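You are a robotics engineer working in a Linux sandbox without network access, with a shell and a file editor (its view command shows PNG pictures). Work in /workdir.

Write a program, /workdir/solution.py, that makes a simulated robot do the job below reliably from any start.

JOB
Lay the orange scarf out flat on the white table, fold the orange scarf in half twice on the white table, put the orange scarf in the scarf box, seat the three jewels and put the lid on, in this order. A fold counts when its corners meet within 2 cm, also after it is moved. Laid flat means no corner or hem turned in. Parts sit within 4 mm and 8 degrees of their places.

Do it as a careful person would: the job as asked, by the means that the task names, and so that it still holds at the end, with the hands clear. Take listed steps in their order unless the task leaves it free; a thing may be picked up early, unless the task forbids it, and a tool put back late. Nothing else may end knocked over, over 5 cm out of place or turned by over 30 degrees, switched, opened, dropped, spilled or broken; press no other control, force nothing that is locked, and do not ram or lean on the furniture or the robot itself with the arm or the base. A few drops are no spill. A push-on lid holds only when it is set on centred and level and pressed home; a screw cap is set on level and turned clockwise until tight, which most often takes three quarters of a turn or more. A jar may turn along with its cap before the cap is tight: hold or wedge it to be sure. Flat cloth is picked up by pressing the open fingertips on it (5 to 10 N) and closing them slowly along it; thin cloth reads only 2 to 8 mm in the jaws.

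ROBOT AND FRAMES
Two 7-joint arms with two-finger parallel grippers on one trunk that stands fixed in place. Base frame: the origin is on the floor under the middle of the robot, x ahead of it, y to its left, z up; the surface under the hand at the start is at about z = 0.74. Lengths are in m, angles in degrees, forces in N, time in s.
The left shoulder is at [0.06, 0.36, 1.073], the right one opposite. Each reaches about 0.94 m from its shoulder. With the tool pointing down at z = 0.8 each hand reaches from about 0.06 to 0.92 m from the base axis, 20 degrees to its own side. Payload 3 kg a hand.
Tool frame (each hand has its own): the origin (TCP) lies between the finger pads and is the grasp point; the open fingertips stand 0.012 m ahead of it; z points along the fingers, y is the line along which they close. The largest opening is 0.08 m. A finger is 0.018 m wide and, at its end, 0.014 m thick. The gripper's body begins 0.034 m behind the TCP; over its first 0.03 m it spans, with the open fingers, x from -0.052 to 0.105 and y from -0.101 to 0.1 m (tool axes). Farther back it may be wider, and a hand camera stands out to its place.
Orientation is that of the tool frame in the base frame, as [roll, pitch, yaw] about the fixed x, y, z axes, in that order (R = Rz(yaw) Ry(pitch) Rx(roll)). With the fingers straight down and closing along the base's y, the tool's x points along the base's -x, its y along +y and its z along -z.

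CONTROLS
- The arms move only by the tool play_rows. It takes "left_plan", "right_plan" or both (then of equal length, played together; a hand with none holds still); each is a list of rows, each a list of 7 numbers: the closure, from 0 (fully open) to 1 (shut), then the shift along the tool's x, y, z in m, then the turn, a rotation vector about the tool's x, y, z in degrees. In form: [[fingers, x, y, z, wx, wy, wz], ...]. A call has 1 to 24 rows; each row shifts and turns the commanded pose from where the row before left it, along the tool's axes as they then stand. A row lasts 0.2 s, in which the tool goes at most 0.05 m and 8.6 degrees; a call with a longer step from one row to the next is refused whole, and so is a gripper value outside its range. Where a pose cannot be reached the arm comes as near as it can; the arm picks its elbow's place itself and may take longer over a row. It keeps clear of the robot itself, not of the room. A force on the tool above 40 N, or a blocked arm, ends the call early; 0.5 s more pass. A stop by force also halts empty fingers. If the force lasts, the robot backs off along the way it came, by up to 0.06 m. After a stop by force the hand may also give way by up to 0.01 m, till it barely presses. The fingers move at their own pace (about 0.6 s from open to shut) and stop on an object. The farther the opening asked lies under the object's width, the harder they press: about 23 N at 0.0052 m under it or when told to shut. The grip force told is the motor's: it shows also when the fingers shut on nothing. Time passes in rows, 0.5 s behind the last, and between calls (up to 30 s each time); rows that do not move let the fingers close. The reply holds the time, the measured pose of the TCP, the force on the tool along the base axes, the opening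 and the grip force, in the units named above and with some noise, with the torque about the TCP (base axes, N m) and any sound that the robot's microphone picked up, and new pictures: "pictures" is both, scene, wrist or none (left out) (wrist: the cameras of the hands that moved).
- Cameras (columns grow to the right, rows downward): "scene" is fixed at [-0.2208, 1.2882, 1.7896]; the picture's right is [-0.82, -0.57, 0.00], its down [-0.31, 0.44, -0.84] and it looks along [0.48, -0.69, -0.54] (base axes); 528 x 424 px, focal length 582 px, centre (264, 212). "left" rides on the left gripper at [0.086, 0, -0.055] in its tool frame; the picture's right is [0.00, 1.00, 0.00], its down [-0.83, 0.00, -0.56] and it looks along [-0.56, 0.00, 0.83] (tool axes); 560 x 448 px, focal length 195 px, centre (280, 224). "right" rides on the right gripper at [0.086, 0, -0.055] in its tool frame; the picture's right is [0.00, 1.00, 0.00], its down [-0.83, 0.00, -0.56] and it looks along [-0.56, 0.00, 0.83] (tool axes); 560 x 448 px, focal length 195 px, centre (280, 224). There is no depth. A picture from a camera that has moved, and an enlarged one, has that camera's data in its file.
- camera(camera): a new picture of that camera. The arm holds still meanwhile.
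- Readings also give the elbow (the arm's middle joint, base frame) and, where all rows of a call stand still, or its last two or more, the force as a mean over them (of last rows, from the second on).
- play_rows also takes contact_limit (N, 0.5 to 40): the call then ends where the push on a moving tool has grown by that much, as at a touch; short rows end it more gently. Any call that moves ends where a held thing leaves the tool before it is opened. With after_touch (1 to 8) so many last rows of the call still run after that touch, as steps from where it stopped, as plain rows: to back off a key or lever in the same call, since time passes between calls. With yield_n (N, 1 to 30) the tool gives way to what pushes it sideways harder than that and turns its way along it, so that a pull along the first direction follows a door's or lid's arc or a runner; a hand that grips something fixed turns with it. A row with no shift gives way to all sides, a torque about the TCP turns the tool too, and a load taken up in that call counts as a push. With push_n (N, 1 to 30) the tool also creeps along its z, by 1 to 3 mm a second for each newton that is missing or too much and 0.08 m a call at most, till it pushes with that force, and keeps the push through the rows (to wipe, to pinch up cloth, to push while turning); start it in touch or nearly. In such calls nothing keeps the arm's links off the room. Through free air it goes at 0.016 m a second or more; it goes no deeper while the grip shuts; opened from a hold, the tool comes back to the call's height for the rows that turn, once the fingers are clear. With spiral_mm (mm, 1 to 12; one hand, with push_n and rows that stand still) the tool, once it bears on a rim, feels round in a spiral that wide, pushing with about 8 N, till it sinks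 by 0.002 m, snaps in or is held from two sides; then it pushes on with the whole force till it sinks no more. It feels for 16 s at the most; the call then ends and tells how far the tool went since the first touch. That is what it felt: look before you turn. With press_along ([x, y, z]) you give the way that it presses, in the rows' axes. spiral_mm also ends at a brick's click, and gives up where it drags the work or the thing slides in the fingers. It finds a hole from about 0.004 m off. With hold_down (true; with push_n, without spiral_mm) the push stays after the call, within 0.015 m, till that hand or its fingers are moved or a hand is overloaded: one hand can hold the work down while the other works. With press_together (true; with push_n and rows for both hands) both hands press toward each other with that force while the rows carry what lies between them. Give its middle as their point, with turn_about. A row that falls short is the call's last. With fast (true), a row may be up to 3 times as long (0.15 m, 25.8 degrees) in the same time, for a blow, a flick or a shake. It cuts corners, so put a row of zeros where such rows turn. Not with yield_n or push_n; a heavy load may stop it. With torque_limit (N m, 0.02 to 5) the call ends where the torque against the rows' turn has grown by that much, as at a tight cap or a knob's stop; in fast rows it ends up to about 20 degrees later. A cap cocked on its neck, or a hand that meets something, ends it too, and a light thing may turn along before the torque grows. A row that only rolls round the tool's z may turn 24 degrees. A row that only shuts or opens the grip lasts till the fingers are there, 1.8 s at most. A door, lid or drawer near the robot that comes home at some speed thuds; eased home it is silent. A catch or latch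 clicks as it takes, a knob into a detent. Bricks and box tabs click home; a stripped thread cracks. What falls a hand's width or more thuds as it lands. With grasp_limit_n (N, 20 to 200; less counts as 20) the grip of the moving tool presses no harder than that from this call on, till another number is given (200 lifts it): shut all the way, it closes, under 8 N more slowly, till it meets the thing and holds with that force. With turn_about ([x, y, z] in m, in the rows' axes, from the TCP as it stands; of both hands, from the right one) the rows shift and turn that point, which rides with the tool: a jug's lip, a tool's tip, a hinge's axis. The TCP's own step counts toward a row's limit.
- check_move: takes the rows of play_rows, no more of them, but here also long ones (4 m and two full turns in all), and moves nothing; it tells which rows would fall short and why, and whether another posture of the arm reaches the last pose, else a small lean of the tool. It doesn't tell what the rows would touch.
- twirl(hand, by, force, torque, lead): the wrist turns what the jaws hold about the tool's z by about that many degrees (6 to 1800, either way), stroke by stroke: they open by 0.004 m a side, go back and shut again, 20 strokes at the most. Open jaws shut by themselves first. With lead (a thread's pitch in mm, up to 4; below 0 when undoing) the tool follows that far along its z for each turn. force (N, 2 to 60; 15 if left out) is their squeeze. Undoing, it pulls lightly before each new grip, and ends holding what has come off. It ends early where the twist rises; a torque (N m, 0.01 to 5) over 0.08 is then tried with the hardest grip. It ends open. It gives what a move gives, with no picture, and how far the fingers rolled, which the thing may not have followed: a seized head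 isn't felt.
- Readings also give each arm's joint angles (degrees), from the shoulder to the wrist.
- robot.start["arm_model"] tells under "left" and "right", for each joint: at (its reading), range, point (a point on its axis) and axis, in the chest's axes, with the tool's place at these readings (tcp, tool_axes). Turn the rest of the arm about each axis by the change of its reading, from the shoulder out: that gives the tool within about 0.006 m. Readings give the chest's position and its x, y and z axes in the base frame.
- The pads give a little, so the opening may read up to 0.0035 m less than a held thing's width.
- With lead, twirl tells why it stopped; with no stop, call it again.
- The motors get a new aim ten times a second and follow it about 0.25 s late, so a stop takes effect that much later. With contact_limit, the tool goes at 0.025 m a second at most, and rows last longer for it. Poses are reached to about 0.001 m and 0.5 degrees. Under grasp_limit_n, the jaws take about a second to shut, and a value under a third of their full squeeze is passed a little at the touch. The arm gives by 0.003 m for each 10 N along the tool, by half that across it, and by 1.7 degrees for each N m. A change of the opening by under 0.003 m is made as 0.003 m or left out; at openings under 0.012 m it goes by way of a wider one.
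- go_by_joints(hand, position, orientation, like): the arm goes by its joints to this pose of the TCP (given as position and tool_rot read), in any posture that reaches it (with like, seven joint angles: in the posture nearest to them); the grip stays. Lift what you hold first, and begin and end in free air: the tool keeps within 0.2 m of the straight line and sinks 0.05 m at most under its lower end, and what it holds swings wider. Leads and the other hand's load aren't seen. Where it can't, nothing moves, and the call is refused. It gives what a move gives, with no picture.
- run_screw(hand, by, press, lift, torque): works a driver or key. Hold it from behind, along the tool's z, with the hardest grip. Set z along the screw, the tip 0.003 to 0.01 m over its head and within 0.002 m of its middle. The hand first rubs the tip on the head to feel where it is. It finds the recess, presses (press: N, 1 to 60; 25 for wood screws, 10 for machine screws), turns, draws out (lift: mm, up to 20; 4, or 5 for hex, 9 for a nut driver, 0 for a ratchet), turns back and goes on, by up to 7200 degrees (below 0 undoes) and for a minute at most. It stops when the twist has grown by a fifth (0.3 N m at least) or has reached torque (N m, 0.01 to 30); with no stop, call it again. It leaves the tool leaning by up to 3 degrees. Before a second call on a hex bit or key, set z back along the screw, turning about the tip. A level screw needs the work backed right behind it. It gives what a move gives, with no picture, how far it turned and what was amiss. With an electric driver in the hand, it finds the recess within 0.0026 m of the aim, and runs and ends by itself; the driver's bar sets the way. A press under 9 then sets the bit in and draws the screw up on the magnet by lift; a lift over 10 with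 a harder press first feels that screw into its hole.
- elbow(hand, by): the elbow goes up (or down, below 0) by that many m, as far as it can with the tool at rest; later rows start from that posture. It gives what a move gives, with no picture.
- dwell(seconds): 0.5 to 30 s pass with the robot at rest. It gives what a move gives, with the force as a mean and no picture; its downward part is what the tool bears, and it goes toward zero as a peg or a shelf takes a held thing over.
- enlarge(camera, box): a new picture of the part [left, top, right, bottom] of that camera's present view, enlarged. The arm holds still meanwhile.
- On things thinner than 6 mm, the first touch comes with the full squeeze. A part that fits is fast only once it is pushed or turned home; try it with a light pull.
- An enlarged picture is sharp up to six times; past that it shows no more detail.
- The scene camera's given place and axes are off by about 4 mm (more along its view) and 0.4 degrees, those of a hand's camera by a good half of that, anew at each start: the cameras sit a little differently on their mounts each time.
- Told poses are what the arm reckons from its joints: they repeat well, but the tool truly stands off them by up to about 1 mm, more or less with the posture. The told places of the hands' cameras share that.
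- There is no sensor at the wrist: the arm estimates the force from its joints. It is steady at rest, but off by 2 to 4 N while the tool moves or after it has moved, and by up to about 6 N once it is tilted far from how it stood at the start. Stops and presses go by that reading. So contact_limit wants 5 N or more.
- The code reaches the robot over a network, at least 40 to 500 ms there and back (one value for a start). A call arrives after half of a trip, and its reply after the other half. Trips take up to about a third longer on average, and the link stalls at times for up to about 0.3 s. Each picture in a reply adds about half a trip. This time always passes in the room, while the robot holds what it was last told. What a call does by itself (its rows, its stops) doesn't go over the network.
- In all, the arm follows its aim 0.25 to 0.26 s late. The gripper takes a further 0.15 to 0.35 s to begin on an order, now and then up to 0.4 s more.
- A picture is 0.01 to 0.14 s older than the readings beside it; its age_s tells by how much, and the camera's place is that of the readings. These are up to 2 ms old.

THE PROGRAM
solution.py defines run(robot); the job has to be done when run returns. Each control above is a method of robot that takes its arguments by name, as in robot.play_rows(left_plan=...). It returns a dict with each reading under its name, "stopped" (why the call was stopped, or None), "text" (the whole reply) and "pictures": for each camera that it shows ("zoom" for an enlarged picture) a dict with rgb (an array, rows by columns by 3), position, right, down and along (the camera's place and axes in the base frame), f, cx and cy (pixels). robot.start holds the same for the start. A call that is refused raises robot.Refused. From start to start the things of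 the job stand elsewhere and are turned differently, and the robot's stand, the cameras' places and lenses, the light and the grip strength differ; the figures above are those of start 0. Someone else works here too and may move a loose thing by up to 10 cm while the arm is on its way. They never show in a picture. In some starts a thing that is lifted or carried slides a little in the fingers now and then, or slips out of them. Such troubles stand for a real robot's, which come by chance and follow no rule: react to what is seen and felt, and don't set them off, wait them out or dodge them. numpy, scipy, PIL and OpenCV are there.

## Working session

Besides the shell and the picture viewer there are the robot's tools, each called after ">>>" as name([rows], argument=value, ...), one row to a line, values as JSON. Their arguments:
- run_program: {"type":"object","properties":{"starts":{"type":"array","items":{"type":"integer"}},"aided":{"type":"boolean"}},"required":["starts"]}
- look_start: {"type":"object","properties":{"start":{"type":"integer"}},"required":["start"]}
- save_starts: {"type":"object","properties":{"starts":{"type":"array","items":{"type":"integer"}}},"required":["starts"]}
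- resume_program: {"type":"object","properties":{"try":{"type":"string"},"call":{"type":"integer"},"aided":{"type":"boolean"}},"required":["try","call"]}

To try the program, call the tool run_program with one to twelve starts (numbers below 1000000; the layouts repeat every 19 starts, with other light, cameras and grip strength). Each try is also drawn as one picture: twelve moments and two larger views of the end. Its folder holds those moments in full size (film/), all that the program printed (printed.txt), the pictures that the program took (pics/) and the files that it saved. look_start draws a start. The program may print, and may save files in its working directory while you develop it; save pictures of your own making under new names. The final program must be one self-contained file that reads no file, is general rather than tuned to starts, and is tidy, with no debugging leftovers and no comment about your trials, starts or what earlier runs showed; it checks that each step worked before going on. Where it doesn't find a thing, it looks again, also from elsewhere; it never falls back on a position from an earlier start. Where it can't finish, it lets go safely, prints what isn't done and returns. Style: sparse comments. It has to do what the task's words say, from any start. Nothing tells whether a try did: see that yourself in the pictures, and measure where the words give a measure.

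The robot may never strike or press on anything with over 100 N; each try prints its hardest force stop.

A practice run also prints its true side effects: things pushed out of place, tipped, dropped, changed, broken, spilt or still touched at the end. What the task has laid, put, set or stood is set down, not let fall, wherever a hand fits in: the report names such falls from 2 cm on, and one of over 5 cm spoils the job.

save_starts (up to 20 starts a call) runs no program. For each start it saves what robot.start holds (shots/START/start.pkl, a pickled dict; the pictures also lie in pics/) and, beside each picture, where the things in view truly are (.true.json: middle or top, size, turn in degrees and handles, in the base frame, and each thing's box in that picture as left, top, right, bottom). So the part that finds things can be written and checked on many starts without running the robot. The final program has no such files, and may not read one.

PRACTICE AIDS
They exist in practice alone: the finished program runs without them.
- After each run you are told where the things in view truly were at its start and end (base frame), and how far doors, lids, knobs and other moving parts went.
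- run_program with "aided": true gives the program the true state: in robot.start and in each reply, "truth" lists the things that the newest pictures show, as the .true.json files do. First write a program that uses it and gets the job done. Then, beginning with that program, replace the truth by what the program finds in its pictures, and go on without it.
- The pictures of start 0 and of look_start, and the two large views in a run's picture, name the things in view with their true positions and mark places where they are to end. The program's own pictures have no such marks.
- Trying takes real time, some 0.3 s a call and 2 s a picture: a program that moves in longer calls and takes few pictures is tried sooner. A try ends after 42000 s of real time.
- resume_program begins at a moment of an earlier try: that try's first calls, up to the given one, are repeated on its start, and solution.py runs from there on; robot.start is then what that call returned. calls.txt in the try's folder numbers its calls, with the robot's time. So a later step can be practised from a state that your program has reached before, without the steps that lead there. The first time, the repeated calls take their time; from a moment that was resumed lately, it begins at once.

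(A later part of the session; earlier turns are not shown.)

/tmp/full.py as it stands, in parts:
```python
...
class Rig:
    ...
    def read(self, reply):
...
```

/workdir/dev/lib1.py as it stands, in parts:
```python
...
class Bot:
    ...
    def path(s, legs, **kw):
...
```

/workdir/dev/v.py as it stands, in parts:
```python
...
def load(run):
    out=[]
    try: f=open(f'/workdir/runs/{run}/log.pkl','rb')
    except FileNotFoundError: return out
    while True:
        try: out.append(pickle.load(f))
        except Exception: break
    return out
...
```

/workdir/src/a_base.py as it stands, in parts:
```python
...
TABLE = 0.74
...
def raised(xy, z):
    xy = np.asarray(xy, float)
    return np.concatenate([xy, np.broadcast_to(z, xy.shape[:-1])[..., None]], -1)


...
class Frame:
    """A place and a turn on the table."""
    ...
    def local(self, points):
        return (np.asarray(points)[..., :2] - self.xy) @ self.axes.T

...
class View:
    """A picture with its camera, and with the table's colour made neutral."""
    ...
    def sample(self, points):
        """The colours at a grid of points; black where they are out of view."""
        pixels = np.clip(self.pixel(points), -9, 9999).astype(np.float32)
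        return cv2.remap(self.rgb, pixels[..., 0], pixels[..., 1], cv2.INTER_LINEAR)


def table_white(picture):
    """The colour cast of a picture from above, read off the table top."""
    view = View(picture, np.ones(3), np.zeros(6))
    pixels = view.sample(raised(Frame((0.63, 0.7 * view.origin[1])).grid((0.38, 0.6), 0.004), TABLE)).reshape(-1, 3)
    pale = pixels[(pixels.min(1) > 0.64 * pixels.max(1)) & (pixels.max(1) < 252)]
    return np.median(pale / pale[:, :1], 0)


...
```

```bash
cd /workdir && cat src/d_scarf.py
```

```text
# ---------------------------------------------------------------- the scarf

class Scarf:
    """Spreads, folds and packs the scarf."""

    POST, HIGH = np.array([0.53, 0.0]), 1.36
    INSET = 0.016
    NEAR_LEFT, NEAR_RIGHT, FAR_RIGHT = (-1, 1), (-1, -1), (1, -1)

    def __init__(self, rig, bench):
        self.rig, self.bench = rig, bench
        self.folds, self.packed, self.picks = 0, False, 0

    def holds(self, hand):
        return 0.0006 < self.rig.width[hand] < 0.02 and self.rig.gap[hand] < 0.001

    def watch(self, y=None):
        """The scarf on the table, seen from above."""
        rig, edge = self.rig, self.bench.edge
        y = self.bench.work.xy[1] if y is None else y
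        rig.park('right')
        for _ in range(2):
            rig.travel('left', (edge + 0.12, max(y, -0.2)), 1.13, 0, gap=OPEN)
            grid = Frame((edge + 0.255, y)).grid((0.5, 0.8), 0.001)
            points = grid[cloth_mask(rig.look('left').sample(raised(grid, TABLE + 0.002)), 0.001)]
            if len(points) < 3000:
                raise Trouble('the scarf is not where it was')
            y, before = points[:, 1].mean(), y
            if abs(y - before) < 0.1:
                break
        sheet = Sheet(points)
        D.cloth('watch', sheet.size, sheet.area, sheet.frame.yaw, np.array(list(sheet.missing.values())), [int(sheet.square_at(k)) for k in sheet.corner])  #D
        return sheet

    def pinch(self, spots, gap, force, layers=1):
        """Presses open fingers on the cloth, closes them along it and lifts it a little."""
        rig = self.rig
        rig.play({hand: dict(spot, z=0.82, gap=gap) for hand, spot in spots.items()},
                 {**{hand: dict(z=TABLE + TIP + 0.016) for hand in spots}, 'step': 0.03},
                 {**{hand: dict(z=TABLE + TIP + 0.001 * layers) for hand in spots}, 'step': 0.007})
        shut = {hand: dict(gap=0) for hand in spots}
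        if rig.play({**{hand: {} for hand in spots}, 'rows': 3}, {**shut, 'rows': 8}, push_n=force):
            rig.play(shut, {'rows': 2}, grasp_limit_n=200)
        rig.play({**{hand: dict(z=TABLE + TIP + 0.025) for hand in spots}, 'step': 0.012}, {'rows': 1}, grasp_limit_n=200)
        rig.look(next(iter(spots)), (140, 150, 420, 374)); D.cloth('pinched', {h: rig.width[h] for h in spots})  #D
        return all(self.holds(hand) for hand in spots)

    def drop(self, *hands, gap=0.056):
        self.rig.play({hand: dict(gap=gap) for hand in hands}, {'rows': 3}, grasp_limit_n=200)
        self.rig.play({hand: dict(z=max(0.86, self.rig.pose[hand][2])) for hand in hands})

    def both(self, width, x, z, step=0.045, **more):
        """A leg for the two hands side by side, x ahead of the table's edge."""
        return {'step': step, **{hand: dict(xy=(self.bench.edge + x, self.bench.work.xy[1] + SIDE[hand] * width / 2), z=z, **more)
                                 for hand in HANDS}}

    def pick_up(self, sheet):
        """Lifts the scarf with the left hand by the sharpest tip of its outline."""
        tips = cv2.convexHull(sheet.points.astype(np.float32))[:, 0]
        options = []
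        for tip in sorted(tips, key=lambda tip: sharpness(sheet.points, tip, 0.06)):
            inward = unit(sheet.points[span(sheet.points, tip) < 0.05].mean(0) - tip)
            xy = tip + 0.02 * inward
            yaw = nearest(heading(inward), easy_yaw('left', xy), 180)
            if (reaches('left', xy) and self.bench.finger_room(xy, yaw, 0.06, 'scarf') > 0.003
                    and all(span(xy, other['xy']) > 0.04 for other in options)):
                options.append(dict(xy=xy, yaw=yaw))
        if not options:
            raise Trouble('no part of the scarf can be pinched')
        spot = options[self.picks % len(options)]
        D.log('tip', spot['xy'], spot['yaw'])  #D
        if not self.pinch({'left': spot}, 0.06, 7, 3):
            self.picks += 1
            raise Trouble('the scarf was not pinched')
        self.picks = 0
        self.rig.play({'left': dict(z=0.95), 'step': 0.03}, {'left': dict(xy=self.POST, z=1.3)})

    def viewpoint(self, holder):
        yaw = 90 * SIDE[holder]
        return dict(xy=self.POST - 0.255 * toward(yaw), z=self.HIGH - 0.26, yaw=yaw, lean=75, roll=0, gap=OPEN)

    def shake(self, holder):
        self.rig.robot.play_rows(**{f'{holder}_plan': [[1, 0, 0, z, 0, 0, 0] for z in (0.08, -0.08) * 3]}, fast=True)
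        self.rig.read(self.rig.robot.dwell(seconds=1.5))

    def side_view(self, holder):
        view = self.rig.look(OTHER[holder])
        return view, *hanging_outline(view, self.rig.pose[holder][:3])

    def snatch(self, hand, point):
        """Takes a point of the hanging scarf from the side."""
        yaw = -90 * SIDE[hand]
        self.rig.play({hand: dict(xy=point[:2] - 0.1 * toward(yaw), z=point[2] + 0.01, yaw=yaw, lean=85)},
                      {hand: dict(xy=point[:2], z=point[2]), 'step': 0.025})
        self.rig.play({hand: dict(gap=0), 'rows': 4}, {'rows': 3}, grasp_limit_n=200)
        self.rig.look(hand, (140, 150, 420, 374)); D.cloth('snatch', hand, point, self.rig.width[hand])  #D
        if not self.holds(hand):
            self.rig.play({hand: dict(gap=OPEN)}, {hand: dict(xy=point[:2] - 0.15 * toward(yaw))})
        return self.holds(hand)

    def take_lowest(self, holder, view, low):
        """Has the free hand take the lowest point, which is a corner; tells whether it did."""
        taker = OTHER[holder]
        yaw = self.rig.pose[holder][3]
        turn = 90 if yaw < easy_yaw(holder, self.POST) else -90
        self.rig.play({holder: dict(yaw=yaw + turn)}, {'rows': 5})
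        again = self.side_view(holder)[3]
        spin, axis = Rotation.from_euler('z', turn, degrees=True), raised(self.POST, 0)
        origins = np.array([axis + spin.apply(view.origin - axis), view.origin])
        rays = np.array([spin.apply(unit(low - view.origin)), unit(again - view.origin)])
        lengths = np.linalg.lstsq(rays.T * (1, -1), origins[1] - origins[0], rcond=None)[0]
        tip = origins[1] + np.clip(lengths[1], 0.2, 0.42) * rays[1]
        D.cloth('lowest', low, again, tip)  #D
        if not self.snatch(taker, tip + (0, 0.004 * SIDE[holder], 0.014)):
            return False
        self.rig.play({hand: dict(xy=self.POST + (0, 0.11 * SIDE[hand]), z=1.3, yaw=-90 * SIDE[hand], lean=0) for hand in HANDS})
        return True

    def take_side_corner(self, holder):
        """Turns the hanging scarf before the other hand, which then takes the highest step of its outline."""
        rig = self.rig
        middle = easy_yaw(holder, self.POST)
        steps = []
        for turn in np.arange(-75, 76, 30) * np.sign(middle - rig.pose[holder][3]):
            rig.play({holder: dict(yaw=middle + turn)}, {'rows': 2})
            _, depths, spread, _ = self.side_view(holder)
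            steps += [(turn + 90 * side, depth, radius, size) for side, depth, radius, size in shoulders(depths, spread)]
        D.cloth('steps', *[np.round([s[0], s[1] * 1000, s[2] * 1000, s[3] * 1000]).astype(int).tolist() for s in steps])  #D
        steps = [step for step in steps if step[3] > 0.009]
        if not steps:
            return 0
        turn, depth, radius, size = max(steps, key=lambda step: min(step[3], 0.022) - 0.35 * step[1])
        rig.play({holder: dict(yaw=middle + np.clip(turn, -145, 145))}, {'rows': 3})
        rig.look(OTHER[holder]); D.cloth('facing', turn, depth, radius, size)  #D
        reach = radius + TIP - np.clip(size, 0.014, 0.02)
        return depth * self.snatch(OTHER[holder], raised(self.POST - (0, SIDE[holder] * reach), self.HIGH - depth + 0.012))

    def stretch(self, width):
        """Draws the hands apart till the scarf is taut, and tells how far apart they are then."""
        rig = self.rig
        rig.play(self.both(width, 0.17, 1.18, lean=0), {'rows': 2})
        rig.play(self.both(0.39, 0.17, 1.18, 0.005), contact_limit=6)
        width = span(rig.pose['left'], rig.pose['right'])
        rig.play(self.both(width - 0.012, 0.17, 1.18))
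        rig.look('left', FULL); D.cloth('taut', width, dict(rig.width))  #D
        return width

    def take_two_corners(self):
        """Passes the hanging scarf from hand to hand till they hold the two ends of a hem."""
        rig = self.rig
        holder, passes = 'left', 0
        for _ in range(9):
            taker = OTHER[holder]
            rig.play({holder: dict(xy=self.POST, z=self.HIGH), taker: self.viewpoint(holder)}, {'rows': 6})
            if not self.holds(holder):
                raise Trouble('the scarf slipped from the fingers')
            view, _, _, low = self.side_view(holder)
            D.cloth('hang', holder, self.HIGH - low[2])  #D
            if self.HIGH - low[2] < 0.44:
                self.shake(holder)
                view, _, _, low = self.side_view(holder)
                D.cloth('shaken', holder, self.HIGH - low[2])  #D
            if self.HIGH - low[2] < 0.385 or passes % 3 == (0 if D.var % 2 else 2):
                if not self.take_lowest(holder, view, low):
                    continue
            else:
                depth = self.take_side_corner(holder)
                if not depth:
                    passes += 1
                    continue
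                width = self.stretch(np.clip(depth - 0.02, 0.24, 0.29))
                if 0.3 < width < 0.38 and all(map(self.holds, HANDS)):
                    return width - 0.008
                rig.play(self.both(0.24, 0.17, 1.3))
            if self.holds(taker):
                holder, passes = taker, passes + 1
            rig.play({OTHER[holder]: dict(gap=OPEN)}, {'rows': 3}, grasp_limit_n=200)
        raise Trouble('two corners of the scarf were not found')

    def spread_over_edge(self, width):
        """Lets the scarf hang before the table and draws it over the edge onto the top."""
        self.rig.play(self.both(width, -0.03, 1.15), self.both(width, -0.03, 0.95), self.both(width, 0.17, 0.79, 0.025),
                      self.both(width, 0.355, 0.775, 0.025), self.both(width, 0.375, 0.757, 0.01))
        self.rig.play({hand: dict(gap=0.032) for hand in HANDS}, {'rows': 3}, self.both(width, 0.385, 0.8, 0.015),
                      self.both(width, 0.385, 0.88))

    def take_near_corners(self, sheet):
        left, right = sheet.corner[self.NEAR_LEFT], sheet.corner[self.NEAR_RIGHT]
        yaw = heading(left - right) - 90
        spots = {hand: dict(xy=Frame(corner, yaw).at(self.INSET, -self.INSET * SIDE[hand]), yaw=yaw - 90 * SIDE[hand], lean=0)
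                 for hand, corner in zip(HANDS, (left, right))}
        self.rig.play({hand: dict(spot, z=0.9) for hand, spot in spots.items()})
        if not self.pinch(spots, 0.044, 7):
            self.drop(*HANDS)
            raise Trouble('a corner of the scarf was not pinched')
        self.rig.play({hand: dict(z=0.95) for hand in HANDS})
        return span(left, right) - 2 * self.INSET

    def spread_from_afar(self, width):
        """Lets the scarf hang from its near hem and lays it down again toward the robot."""
        far = 0.82 - self.bench.edge
        self.rig.play(self.both(width, 0.2, 1.14), self.both(width, far, 1.11), {'rows': 3}, self.both(width, far - 0.08, 1.05, 0.025),
                      self.both(width, 0.13, 0.82, 0.03), self.both(width, 0.055, 0.775, 0.02))
        self.drop(*HANDS)

    def lay_flat(self, sheet):
        """Works on the scarf till it lies flat in the work area."""
        bench = self.bench
        for attempt in range(6):
            if sheet.matches(SCARF, 0.011, 0.013):
                return sheet
            hem = span(sheet.corner[self.NEAR_LEFT], sheet.corner[self.NEAR_RIGHT])
            if abs(hem - SCARF) < 0.018 and sheet.square_at(self.NEAR_LEFT) and sheet.square_at(self.NEAR_RIGHT):
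                self.spread_from_afar(self.take_near_corners(sheet))
            else:
                self.pick_up(sheet)
                if len(bench.jewels) < len(WIDTH) or bench.in_the_way():
                    self.rig.go('left', xy=(0.56, 0.45), z=self.HIGH)
                    bench.clear_with_right()
                if D.mode == 'B':  #D
                    self.rig.go('left', xy=(bench.edge - 0.08, 0.2), z=1.3); self.rig.go('left', z=0.85); self.drop('left'); return None  #D
                self.spread_over_edge(self.take_two_corners())
            sheet = self.watch()
        raise Trouble('the scarf did not come to lie flat')

    def seen_corner(self, hand, guess, direction):
        """The scarf's outermost point in a direction, near a guess, as one hand's camera sees it."""
        view = self.rig.look(hand, around=raised(guess, TABLE), radius=0.07)
        grid = Frame(guess).grid((0.14, 0.14), 0.001)
        points = grid[cloth_mask(view.sample(raised(grid, TABLE + 0.002)), 0.001)]
        if len(points) < 500:
            raise Trouble('a corner of the scarf was not seen')
        return points[np.argmax(points @ direction)]

    def double_over(self, width, lean):
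        """Draws the lower half of the hanging scarf onto the table and lays the upper half back over it."""
        rig, edge = self.rig, self.bench.edge
        start = self.both(width, -0.03, 1.1, lean=lean, roll=0)
        for hand in HANDS:
            start[hand]['yaw'] = -90 * SIDE[hand]
        rig.play(start, self.both(width, -0.03, 1.0), self.both(width, 0.15, 0.85, 0.03), self.both(width, 0.355, 0.8, 0.03),
                 self.both(width, 0.315, 0.845, 0.025), self.both(width, 0.235, 0.865, 0.025))
        hem = {hand: self.seen_corner(hand, (edge + 0.06, rig.pose[hand][1]), (-1, SIDE[hand])) for hand in HANDS}
        D.cloth('hem', hem['left'], hem['right'], dict(rig.width))  #D
        target = Frame((hem['left'] + hem['right']) / 2, heading(hem['left'] - hem['right']) - 90)
        rig.play(*[{'step': step, **{hand: dict(xy=target.at(ahead, SIDE[hand] * width / 2), z=z) for hand in HANDS}}
                   for ahead, z, step in ((0.11, 0.84, 0.025), (0.06, 0.81, 0.02), (0.022, 0.775, 0.015))])
        self.drop(*HANDS)

    def first_fold(self, sheet):
        self.double_over(self.take_near_corners(sheet), 0)
        sheet = self.watch()
        if not sheet.matches((SCARF / 2, SCARF), 0.013, 0.02):
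            raise Trouble('the first fold is not true')
        return sheet

    def second_fold(self, sheet):
        rig = self.rig
        width = sheet.size[0] - 2 * self.INSET - 0.002
        force, roll = ((12, 2), (10, 3), (14, 0), (14, 2))[D.start % 4]
        for attempt in range(3):
            yaw = sheet.frame.yaw
            near = dict(xy=Frame(sheet.corner[self.NEAR_RIGHT], yaw).at(self.INSET, 0.015), yaw=yaw, roll=roll)
            rig.play({'left': dict(near, z=0.9)})
            D.log('two-layer', force, roll)  #D
            if self.pinch({'left': near}, 0.046, force, 2) and rig.width['left'] > 0.0022:
                break
            rig.go('left', z=TABLE + TIP + 0.012)
            self.drop('left')
            sheet = self.watch()
            force, roll = ((14, 3), (16, 1.5))[attempt % 2]
        else:
            raise Trouble('the two layers were not pinched')
        guess = sheet.corner[self.FAR_RIGHT]
        rig.play({'left': dict(z=0.79, lean=42, roll=0),
                  'right': dict(xy=guess + (0.04, -0.03), z=0.9, yaw=180 + yaw, lean=10)})
        corner = self.seen_corner('right', guess, (1, -1))
        D.cloth('crease', corner)  #D
        far = dict(xy=Frame(corner, yaw).at(-self.INSET, 0.016))
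        rig.play({'right': dict(xy=far['xy'] + (0.02, 0), z=0.83)})
        if not self.pinch({'right': far}, 0.046, 10, 2):
            raise Trouble('the crease was not pinched')
        middle = np.array([self.bench.edge + 0.13, self.bench.work.xy[1]])
        legs = [{hand: dict(z=0.86, lean=lean) for hand, lean in zip(HANDS, (32, 16))}]
        for turn in np.linspace(0, 90, 7):
            legs.append({hand: dict(xy=middle - SIDE[hand] * width / 2 * toward(-turn), z=1.12, lean=22,
                                    yaw=90 - 90 * SIDE[hand] - turn) for hand in HANDS})
        rig.play(*legs)
        self.double_over(width, 20)
        sheet = self.watch()
        if not sheet.matches(SCARF / 2, 0.02, 0.03):
            raise Trouble('the second fold is not true')
        return sheet

    def pack(self, sheet):
        rig, box = self.rig, self.bench.box
        inside = Frame(box.at(*INSIDE), box.yaw)
        out = sheet.frame.yaw + 135
        yaw = out - 90 - 180 * (out - 90 > 0)
        force, roll = ((14, 3), (14, 5), (18, 2))[D.start % 3]
        spot = dict(xy=sheet.corner[self.NEAR_LEFT] - 0.022 * toward(out), yaw=yaw, roll=roll)
        D.log('four-layer', force, roll, yaw)  #D
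        rig.play({'left': dict(spot, z=0.9)})
        self.pinch({'left': spot}, 0.056, force, 4)
        if D.start % 2:
            way = min((box.yaw + 45, box.yaw + 135), key=lambda a: abs(nearest(a, out) - out))
        else:
            way = min(box.yaw + np.array([45, 135, 225, 315]), key=lambda a: abs(nearest(a, 80) - 80))
        yaw = nearest(yaw + way - out, easy_yaw('left', inside.xy))
        at = lambda ahead, z, step=0.02, **more: {'left': dict(xy=inside.xy + ahead * toward(way), z=z, **more), 'step': step}
        if D.start % 2:
            rig.play({'left': dict(z=1.06, roll=0), 'step': 0.03}, at(-0.135, 1.06, 0.04, yaw=yaw), {'rows': 5}, at(-0.135, 0.985))
        else:
            rig.play({'left': dict(z=0.8, roll=0), 'step': 0.02}, at(-0.26, 0.81, yaw=yaw), at(-0.14, 0.83), at(-0.04, 0.83))
        rig.look('left', FULL); D.cloth('over', way)  #D
        rig.play(at(0.06, 0.8), at(0.095, 0.772, 0.012))
        rig.look('left', FULL); D.cloth('in')  #D
        self.drop('left', gap=0.03)
        self.bench.measure('left', box, BOX_SIZE, BOX_TOP, nearest(box.yaw, 0, 90))
        D.cloth('packed')  #D

    def fold_and_pack(self):
        bench = self.bench
        bench.clear_with_left()
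        sheet = self.watch(bench.cloth[:, 1].mean() if len(bench.cloth) else None)
        if not sheet.matches(((SCARF, SCARF), (SCARF / 2, SCARF), (SCARF / 2, SCARF / 2))[self.folds], 0.02, 0.03):
            self.folds = 0
        if self.folds == 0:
            sheet = self.lay_flat(sheet)
            if sheet is None: self.packed = True; bench.survey(); return  #D
            sheet = self.first_fold(sheet)
            self.folds = 1
        if self.folds == 1:
            sheet = self.second_fold(sheet)
            self.folds = 2
        self.pack(sheet)
        self.packed = True
        raise SystemExit  #D

    def let_go(self):
        """Lowers the scarf onto the work area if a hand has it."""
        rig = self.rig
        hands = [hand for hand in HANDS if self.holds(hand) and hand not in self.bench.held]
        if len(hands) == 2:
            rig.play({hands.pop(): dict(gap=0.03)}, {'rows': 3}, grasp_limit_n=200)
        for hand in hands:
            self.bench.let_go(OTHER[hand])
            rig.park(OTHER[hand])
            if rig.pose[hand][2] > 0.8:
                middle = self.bench.work.xy
                rig.play({hand: dict(xy=middle - (0, 0.1), z=max(rig.pose[hand][2], 1.1), lean=0, roll=0)},
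                         {hand: dict(xy=middle + (0, 0.06), z=0.78), 'step': 0.025})
            self.drop(hand, gap=0.03)


def run(robot):
    D.mode = 'B' if D.var == 5 else 'A'  #D
    rig = Rig(robot)
    bench = Bench(rig)
    scarf = Scarf(rig, bench)
    for _ in range(8):
        try:
            bench.prepare()
            if not scarf.packed:
                scarf.fold_and_pack()
            for name in WIDTH:
                if name not in bench.seated:
                    bench.seat(name)
            return bench.close_box()
        except SystemExit: return  #D
        except Trouble as trouble:
            print(f'Trying again: {trouble}.')
            D.trouble(trouble, rig)  #D
            if 'fold' in str(trouble): return  #D
            scarf.let_go()
            for hand in HANDS:
                bench.let_go(hand)
```

```bash
cd /workdir && cat dev/v.py dev/lg.sh && ls runs | grep -E '^01[34]' | tr '\n' ' ' && grep -H "watch" runs/014_*/log.txt | cut -c1-150 | head -40
```

```text
import sys, pickle, glob, numpy as np, cv2
def load(run):
    out=[]
    try: f=open(f'/workdir/runs/{run}/log.pkl','rb')
    except FileNotFoundError: return out
    while True:
        try: out.append(pickle.load(f))
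        except Exception: break
    return out
def sheet(ims, path='/workdir/pics/a.png', cols=4, w=400):
    tiles=[]
    for im,txt in ims:
        im=np.ascontiguousarray(np.clip(im,0,255).astype(np.uint8))
        s=min(w/im.shape[1], w*0.8/im.shape[0]); im=cv2.resize(im,(int(im.shape[1]*s),int(im.shape[0]*s)),interpolation=cv2.INTER_AREA)
        t=np.zeros((int(w*0.8),w,3),np.uint8); t[:im.shape[0],:im.shape[1]]=im
        cv2.putText(t,txt,(3,14),0,0.45,(0,0,0),3); cv2.putText(t,txt,(3,14),0,0.45,(0,255,0),1); tiles.append(t)
    cols=min(cols,len(tiles))
    while len(tiles)%cols: tiles.append(np.zeros_like(tiles[0]))
    cv2.imwrite(path,np.vstack([np.hstack(tiles[i:i+cols]) for i in range(0,len(tiles),cols)])[...,::-1])
if __name__=='__main__':
    # usage: v.py [cols=4] [w=400] run:idx,idx | run:tag | run (list)
    ims=[];kw={}
    for a in sys.argv[1:]:
        if '=' in a: k,v=a.split('='); kw[k]=int(v) if v.isdigit() else v; continue
        run,_,sel=a.partition(':')
        r,s=run.split('_'); P=load(f'{r}_start{s}')
        if not sel: print(run,' '.join(f"{i}:{p['tag']}@{p['t']:.0f}" for i,p in enumerate(P))); continue
        for x in sel.split(','):
            if x.lstrip('-').isdigit(): idx=[int(x)%len(P)]
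            elif '..' in x: a0,b0=x.split('..'); idx=range(int(a0),min(int(b0)+1,len(P)))
            else: idx=[i for i,p in enumerate(P) if p['tag']==x]
            ims+=[(P[i]['pic']['rgb'],f"{s}:{i} {P[i]['tag']} {P[i]['hand'][0]} {P[i]['t']:.0f}") for i in idx]
    if ims: sheet(ims,**kw)
#!/bin/bash
# lg.sh run "starts" pattern width
for s in $2; do echo "== $s"; grep -v "TEXT \['stops so far[^']*'\]$" runs/$1_start$s/log.txt | grep -E "${3:-.}" | cut -c1-${4:-200}; done
013_start0 013_start1 013_start10 013_start102 013_start105 013_start11 013_start2 013_start3 013_start6 013_start7 013_start95 013_start99 014_start1 014_start104 014_start107 014_start11 014_start2 014_start22 014_start24 014_start25 014_start27 014_start4 014_start95 014_start98 runs/014_start1/log.txt:   89|3 watch [0.134, 0.2671] 0.0266 -15.2551 [0.0308, 0.036, 0.0461, 0.0435] [1, 0, 0, 0] [[.542,.173,.741],[.622,.086,.741],
runs/014_start104/log.txt:   58|2 watch [0.1553, 0.2726] 0.0284 -15.4949 [0.0563, 0.0358, 0.0547, 0.0591] [1, 0, 1, 0] [[.602,.199,.741],[.679,.111,.7
runs/014_start107/log.txt:   96|3 watch [0.1324, 0.2942] 0.0264 -29.4914 [0.0108, 0.0354, 0.045, 0.0514] [1, 1, 0, 0] [[.574,.025,.741],[.652,-.051,.7
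runs/014_start11/log.txt:   84|2 watch [0.1316, 0.2934] 0.0262 -28.6105 [0.0108, 0.034, 0.0446, 0.0538] [1, 1, 0, 0] [[.624,.125,.741],[.702,.049,.741
runs/014_start2/log.txt:   64|2 watch [0.1557, 0.2804] 0.0299 -1.1233 [0.0542, 0.0474, 0.0566, 0.0359] [1, 0, 0, 0] [[.536,.191,.741],[.618,.127,.741]
runs/014_start2/log.txt:  142|7 watch [0.2088, 0.1776] 0.0263 -7.9435 [0.016, 0.0616, 0.0337, 0.0591] [0, 0, 1, 0] [[.514,.514,.741],[.554,.502,.741],
runs/014_start22/log.txt:  132|4 watch [0.1383, 0.2493] 0.0255 -14.8399 [0.0319, 0.0164, 0.0459, 0.0213] [1, 1, 0, 0] [[.575,.215,.741],[.647,.096,.74
runs/014_start24/log.txt:   78|2 watch [0.1665, 0.2808] 0.0308 -12.8043 [0.0145, 0.0478, 0.0979, 0.0383] [1, 1, 0, 0] [[.613,.015,.741],[.693,-.059,.7
runs/014_start24/log.txt:  145|7 watch [0.1621, 0.1792] 0.0211 8.7462 [0.0152, 0.0284, 0.0294, 0.0608] [0, 1, 1, 0] [[.501,.443,.777],[.617,.527,.743]
runs/014_start24/log.txt:  326|30 watch [0.3575, 0.364] 0.1064 9.6636 [0.0154, 0.0036, 0.0028, 0.0921] [1, 1, 0, 1] [[.744,-.152,.745],[.569,-.233,.74
runs/014_start24/log.txt:  372|34 watch [0.1696, 0.287] 0.0279 17.1455 [0.0573, 0.0209, 0.0855, 0.0578] [0, 0, 1, 0] [[.645,-.052,.741],[.606,-.197,.7
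runs/014_start27/log.txt:   74|2 watch [0.1695, 0.2504] 0.0288 -17.4592 [0.0486, 0.0304, 0.0577, 0.0129] [0, 0, 0, 1] [[.628,.217,.741],[.707,.137,.74
runs/014_start4/log.txt:   58|2 watch [0.1533, 0.2873] 0.0314 7.289 [0.0353, 0.0393, 0.0532, 0.0547] [1, 0, 0, 0] [[.599,.03,.741],[.697,-.021,.741],[
runs/014_start95/log.txt:   82|2 watch [0.1464, 0.2791] 0.0312 -5.4403 [0.042, 0.036, 0.0421, 0.0221] [0, 0, 0, 0] [[.654,.109,.741],[.726,.046,.741],
runs/014_start98/log.txt:  108|3 watch [0.1384, 0.2493] 0.0255 -15.2965 [0.0313, 0.0168, 0.0462, 0.0213] [1, 1, 0, 0] [[.575,.215,.741],[.647,.096,.74
```

```bash
cd /workdir && python3 dev/v.py cols=3 w=500 014_1:watch 014_24:watch 014_27:watch && grep "watch" runs/014_start{1,24,27,4}/log.txt | cut -c1-330 | sed 's/.*\] \[\[/[[/' | head
```

```text
[[.542,.173,.741],[.622,.086,.741],[.506,.031,.765],[.564,.115,.782]] 0.19
[[.613,.015,.741],[.693,-.059,.746],[.597,-.141,.752],[.646,-.048,.783]] 0.21
[[.501,.443,.777],[.617,.527,.743],[.623,.482,.751],[.521,.391,.749]] 0.17
[[.744,-.152,.745],[.569,-.233,.742],[.51,.111,.741],[.841,.172,.762]] 0.82
[[.645,-.052,.741],[.606,-.197,.741],[.616,.054,.741],[.575,-.103,.746]] 0.21
[[.628,.217,.741],[.707,.137,.741],[.609,.08,.776],[.607,.17,.79]] 0.21
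[[.599,.03,.741],[.697,-.021,.741],[.637,-.115,.763],[.63,-.011,.787]] 0.21
```

View /workdir/pics/a.png

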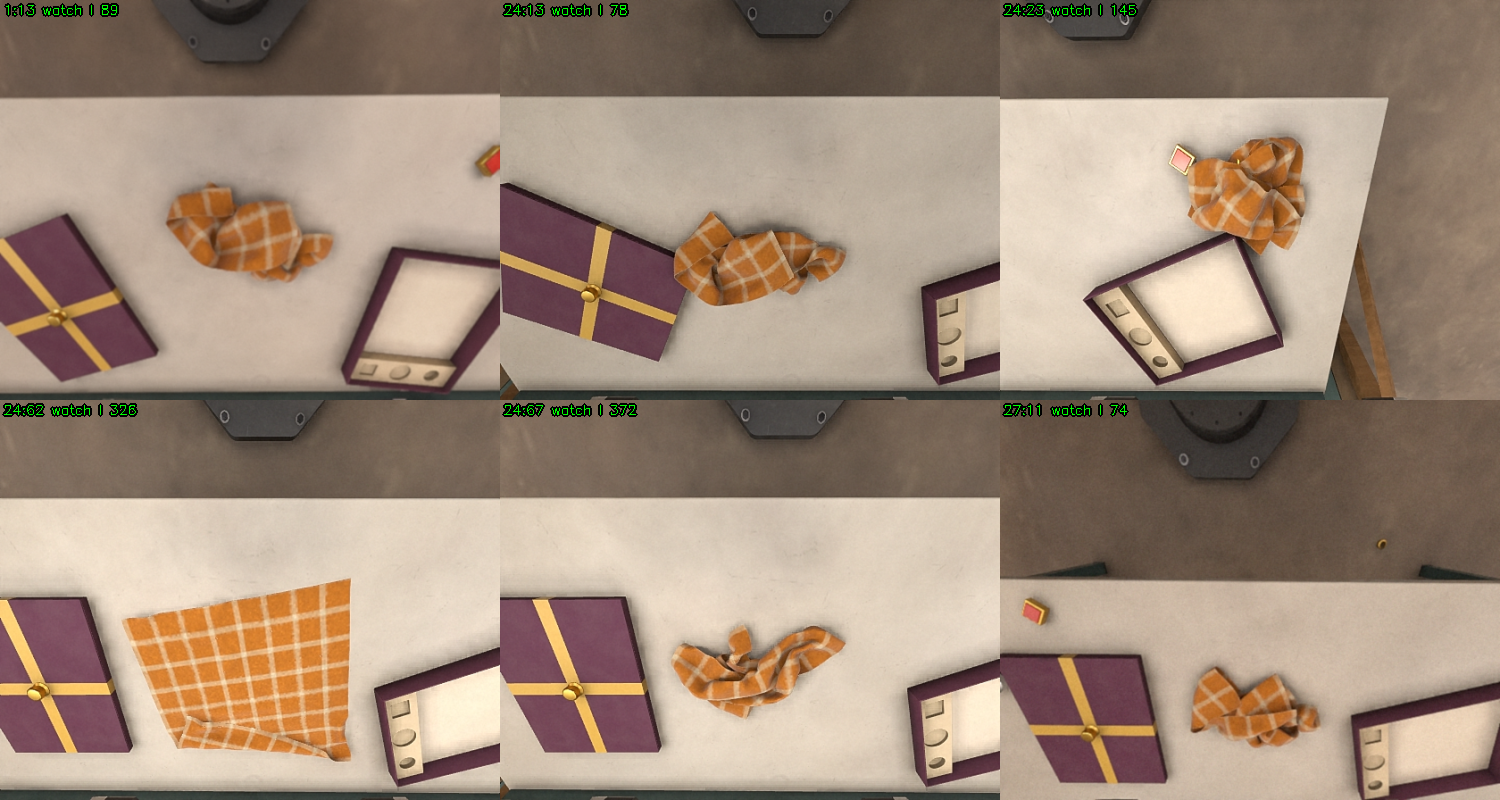

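```bash
cd /workdir && dev/lg.sh 014 "95 98 104 107" " seat | spiral | over | touch | pushed | end |TROUBLE|left the tool" 215 | sed 's/0\.\([0-9]\)/.\1/g; s/, /,/g'
```

```text
== 95
== 98
  167|8 seat ring [.7393,.2772] [.7392,.277,.793,-102.2969,-.3,-.6] .0 ([.738,.279,.78],-139.0,1) ([.696,.397,.763],168.0,0)
  170|8 spiral ring [.7394,.2771,.7851,-102.2037,.3,-.7] .0079 ([.738,.279,.772],-125.0,21) ([.695,.4,.763],168.0,0)
  195|9 seat round brooch [.6735,.2951] [.6735,.2948,.7871,-102.2991,.5,.1] .0019 ([.672,.297,.775],155.0,7) ([.695,.4,.763],168.0,0)
  212|9 spiral round brooch [.6733,.2919,.7816,-101.6,.2,.0] .0074 ([.672,.294,.77],157.0,0) ([.702,.398,.763],165.0,0)
  240|10 seat square brooch [.6106,.3121] [.611,.3124,.7887,-105.7993,-.1,-.4] .0003 ([.61,.315,.777],164.0,0) ([.702,.398,.763],165.0,0)
  246|11 spiral square brooch [.6103,.3078,.7815,-106.0017,.5,-.2] .0075 ([.609,.311,.769],164.0,0) ([.704,.397,.763],164.0,0)
  297|13 over [.7068,.3948,.8394,-15.3995,.3,.1] ([.706,.396,.823],-15.0,0) ([.704,.397,.763],165.0,0)
  302|13 touch [.7054,.3955,.8058,-15.799,.3,.2] .0172 ([.704,.397,.789],-16.0,0) ([.704,.397,.763],164.0,0)
  304|13 pushed [.7055,.3954,.8056,-15.7986,.4,.2] .0174 ([.704,.397,.789],-16.0,0) ([.704,.397,.763],164.0,0)
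  307|13 pushed [.706,.3954,.8051,-15.6963,.7,.3] .0179 ([.705,.397,.789],-16.0,0) ([.705,.397,.763],164.0,0)
  310|13 TROUBLE the left hand did not reach its pose ['run','close_box','release','play'] {'left': [.707,.395,.867,-15.799,.1,.3],'right': [.36,-.601,1.047,.201,.2,.2]} {'left': .0329,'rig
  334|14 TROUBLE the box or the lid was not found ['run','prepare','survey'] {'left': [.581,-.0,1.2,.1,.0,.1],'right': [.359,-.599,1.049,.001,-.3,-.2]} {'left': .08,'right': .08}
  359|15 TROUBLE the box or the lid was not found ['run','prepare','survey'] {'left': [.581,.002,1.199,-.0,.1,-.1],'right': [.36,-.6,1.051,-.1,.0,.0]} {'left': .08,'right': .08}
  385|16 TROUBLE the box or the lid was not found ['run','prepare','survey'] {'left': [.58,.004,1.201,-.1,-.1,.0],'right': [.361,-.598,1.05,.3,.0,.0]} {'left': .08,'right': .08}
  412|17 TROUBLE the box or the lid was not found ['run','prepare','survey'] {'left': [.579,.005,1.2,.1,.1,.0],'right': [.36,-.598,1.05,.099,.4,-.1]} {'left': .08,'right': .08}
== 104
   92|4 TROUBLE the square brooch was missed ['clear_with_right','move','take_jewel','grip'] {'left': [.361,.601,1.05,.1,.0,-.1],'right': [.647,.023,.759,83.0,.1,.1]} {'left': .0798,'right'
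  160|7 seat ring [.7259,.4649] [.7267,.4656,.7801,5.2,.4,.0] .0129 ([.727,.466,.769],-124.0,1) ([.626,.389,.763],-85.0,0)
  214|9 seat round brooch [.7315,.3982] [.7323,.3987,.7853,5.3,.4,.0] .0037 ([.732,.398,.774],58.0,12) ([.626,.389,.763],-85.0,0)
  231|11 spiral round brooch [.7332,.4022,.781,4.8,.2,-.0] .008 ([.733,.402,.77],57.0,0) ([.624,.393,.763],-85.0,0)
  259|12 seat square brooch [.7348,.3344] [.7353,.3337,.7876,4.5986,.4,-.2] .0014 ([.736,.334,.777],-175.0,0) ([.624,.393,.763],-85.0,0)
  262|12 spiral square brooch [.7357,.3338,.7805,4.6,.3,.0] .0085 ([.736,.334,.77],-175.0,0) ([.624,.393,.763],-86.0,0)
  311|14 over [.6235,.392,.8404,-85.0,.0,.1] ([.623,.392,.824],-85.0,0) ([.624,.392,.763],-86.0,0)
  315|16 touch [.6243,.3923,.8167,-85.9984,.3,.3] .0063 ([.624,.393,.801],-86.0,5) ([.624,.394,.763],-86.0,0)
  318|16 pushed [.6245,.3926,.8145,-86.0958,.4,.6] .0085 ([.625,.393,.799],-86.0,5) ([.624,.394,.763],-86.0,0)
  321|17 pushed [.6251,.3945,.806,-85.799,.1,.6] .017 ([.625,.394,.792],-86.0,1) ([.624,.394,.763],-86.0,0)
  323|17 TROUBLE the left hand did not reach its pose ['run','close_box','release','play'] {'left': [.624,.392,.867,-85.8,-.1,.0],'right': [.363,-.6,1.049,.3,.0,-.1]} {'left': .0331,'right'
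  350|18 TROUBLE the box or the lid was not found ['run','prepare','survey'] {'left': [.583,.002,1.202,-.4,.0,.1],'right': [.361,-.599,1.049,-.1,-.1,.1]} {'left': .08,'right': .08}
  375|19 TROUBLE the box or the lid was not found ['run','prepare','survey'] {'left': [.58,.003,1.2,.1,.1,.1],'right': [.361,-.598,1.049,.1,.1,.0]} {'left': .08,'right': .08}
  402|20 TROUBLE the box or the lid was not found ['run','prepare','survey'] {'left': [.58,.003,1.203,.0,.0,.1],'right': [.36,-.6,1.049,-.2,-.1,-.1]} {'left': .08,'right': .08}
== 107
  182|8 seat ring [.7772,.3004] [.778,.2999,.7916,11.2,.0,-.4] .0014 ([.777,.3,.78],146.0,1) ([.686,.214,.763],-79.0,0)
  187|8 spiral ring [.7773,.3017,.7806,11.6972,.4,-.4] .0124 ([.777,.302,.769],146.0,6) ([.684,.214,.763],-79.0,0)
  195|9    TEXT ['left hand out of reach,approached as far as the arm can: row 5 (row 5: joint 1 at its end (1 is at the shoulder); short by .016 m and .0 degrees)']
  195|9 TROUBLE the left hand did not reach its pose ['run','seat','travel','play'] {'left': [.857,.249,.887,11.199,-.1,.3],'right': [.362,-.6,1.05,-.2,-.2,-.1]} {'left': .0453,'right': .0
  213|9 TROUBLE the left hand did not reach its pose ['run','seat','travel','play'] {'left': [.858,.25,.887,11.8,.0,.2],'right': [.361,-.599,1.05,.0,-.1,.0]} {'left': .08,'right': .0798}
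  231|10 TROUBLE the left hand did not reach its pose ['run','seat','travel','play'] {'left': [.857,.25,.887,11.3,.0,.3],'right': [.361,-.601,1.049,-.1,-.1,.0]} {'left': .08,'right': .0798
  248|10 TROUBLE the left hand did not reach its pose ['run','seat','travel','play'] {'left': [.858,.252,.886,11.6,.0,.2],'right': [.36,-.598,1.052,.4,.4,.0]} {'left': .08,'right': .0798}
  267|11 TROUBLE the left hand did not reach its pose ['run','seat','travel','play'] {'left': [.858,.25,.886,11.501,-.1,-.3],'right': [.36,-.598,1.051,-.3,-.2,-.1]} {'left': .08,'right': 0.
  286|11 TROUBLE the left hand did not reach its pose ['run','seat','travel','play'] {'left': [.858,.249,.886,11.6,-.1,.0],'right': [.36,-.6,1.05,.1,.0,.2]} {'left': .08,'right': .0798}
  304|12 TROUBLE the left hand did not reach its pose ['run','seat','travel','play'] {'left': [.858,.25,.887,11.5,-.1,.1],'right': [.361,-.6,1.052,.1,.0,.2]} {'left': .08,'right': .0798}
  323|12 TROUBLE the left hand did not reach its pose ['run','seat','travel','play'] {'left': [.858,.25,.887,11.7,-.1,.1],'right': [.361,-.599,1.052,-.001,.2,-.4]} {'left': .08,'right': .0
```

```bash
cd /workdir && cat > /tmp/edge.py <<'EOF'
import sys, glob, numpy as np
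sys.path.insert(0,'dev'); from v import load
exec(open('src/a_base.py').read())
def border(view, frame, width, depth):
    grid = frame.grid((depth, width), 0.002)
    rgb = view.sample(raised(grid, TABLE))
    light = rgb.min(-1)
    rise = np.where((rgb[4:, :, 0] > 0) & (rgb[:-4, :, 0] > 0), light[4:] - light[:-4], 0)
    profile = np.median(rise, 1)
    o=np.argmax(profile); rest=profile.copy(); rest[max(0,o-8):o+8]=0
    return frame.local(grid[o + 2, 0])[0], profile.max(), rest.max()
for d in sorted(glob.glob('runs/01[34]_start*')):
    P=load(d.split('/')[1])[:3]
    t=[p['truth'].get('white table') for p in P if p['truth'].get('white table')][0]
    c=t.get('top') or t.get('centre')
    out=[]
    for p in P:
        v=View(p['pic'],table_white(p['pic']),np.zeros(6))
        e,a,b=border(v,Frame((0.42,v.origin[1]*0.8)),0.25,0.2)
        out.append(f"{(0.42+e-(c[0]-0.255))*1000:4.0f}({a:.0f}/{b:.0f})")
    p=P[1]; v=View(p['pic'],table_white(p['pic']),np.zeros(6))
    e,a,b=border(v,Frame((c[0],-0.6),90),0.25,0.36)
    print(d[5:],np.round(c[:2],3),t.get('size'),*out,'end',f"{(-0.6+e-(c[1]-0.64))*1000:4.0f}({a:.0f}/{b:.0f})")
EOF
python3 /tmp/edge.py
```

```text
013_start0 [0.685 0.04 ] [0.51, 1.28]   -7(112/38)   -7(115/4)   -7(91/6) end   -7(108/1)
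013_start1 [0.635 0.09 ] [0.51, 1.28]   -5(110/4)   -7(123/12)   -7(110/5) end   -9(128/1)
013_start10 [0.635 0.04 ] [0.51, 1.28]   -9(117/36)  -15(123/5)   -9(98/49) end   -9(117/1)
013_start102 [0.685 0.04 ] [0.51, 1.28]   -9(98/3)   -9(111/28)   -9(81/5) end  -11(112/1)
013_start105 [0.635 0.04 ] [0.51, 1.28]   -9(126/20)   -5(147/8)   -9(116/3) end  -11(129/1)
013_start11 [0.685 0.04 ] [0.51, 1.28]   -7(150/5)   -9(137/5)   -9(109/5) end  -13(128/2)
013_start2 [0.635 0.09 ] [0.51, 1.28]   -9(132/4)  -11(119/64)   -7(103/4) end  -11(129/1)
013_start3 [0.635 0.04 ] [0.51, 1.28]   -5(142/3)   -9(113/5)   -5(130/4) end  -11(106/1)
013_start6 [0.635 0.04 ] [0.51, 1.28]   -7(107/5)  -11(113/3)   -5(94/7) end  -11(106/1)
013_start7 [0.685 0.04 ] [0.51, 1.28]   -9(119/4)   -7(113/16)   -9(96/9) end   -5(104/1)
013_start95 [0.685 0.04 ] [0.51, 1.28]  -11(120/7)   -9(121/25)  -11(101/5) end  -11(108/2)
013_start99 [ 0.635 -0.06 ] [0.51, 1.28]   -9(116/5)   -9(99/7)  -11(117/2) end   -9(102/2)
014_start1 [0.635 0.09 ] [0.51, 1.28]   -5(108/3)   -7(126/2)   -5(107/33) end   -9(128/1)
014_start104 [0.635 0.09 ] [0.51, 1.28]   -9(129/46)   -9(110/2)   -9(117/2) end   -7(114/1)
014_start107 [ 0.635 -0.06 ] [0.51, 1.28]   -9(148/1)   -5(133/2)   -9(133/2) end   -7(118/2)
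014_start11 [0.685 0.04 ] [0.51, 1.28]   -7(151/4)   -9(136/6)   -9(110/28) end  -11(127/2)
014_start2 [0.635 0.09 ] [0.51, 1.28]   -9(132/4)   -9(120/11)   -9(104/4) end  -11(129/1)
014_start22 [0.635 0.04 ] [0.51, 1.28]   -7(129/48)  -11(124/1)   -9(112/3) end   -3(116/1)
014_start24 [ 0.685 -0.01 ] [0.51, 1.28]   -9(137/5)   -7(144/59)   -9(116/52) end  -11(128/1)
014_start25 [0.635 0.04 ] [0.51, 1.28]   -7(120/2)   -7(116/15)   -9(106/54) end  -11(105/1)
014_start27 [0.685 0.14 ] [0.51, 1.28]   -9(123/50)   -9(95/4)   -7(98/6) end   -9(120/6)
014_start4 [ 0.635 -0.06 ] [0.51, 1.28]   -5(139/3)  -11(134/3)   -3(137/4) end   -7(114/3)
014_start95 [0.685 0.04 ] [0.51, 1.28]  -11(120/7)   -9(119/27)  -13(102/5) end  -11(108/2)
014_start98 [0.635 0.04 ] [0.51, 1.28]  -11(135/1)  -13(126/2)   -9(125/1) end  -11(116/1)
```

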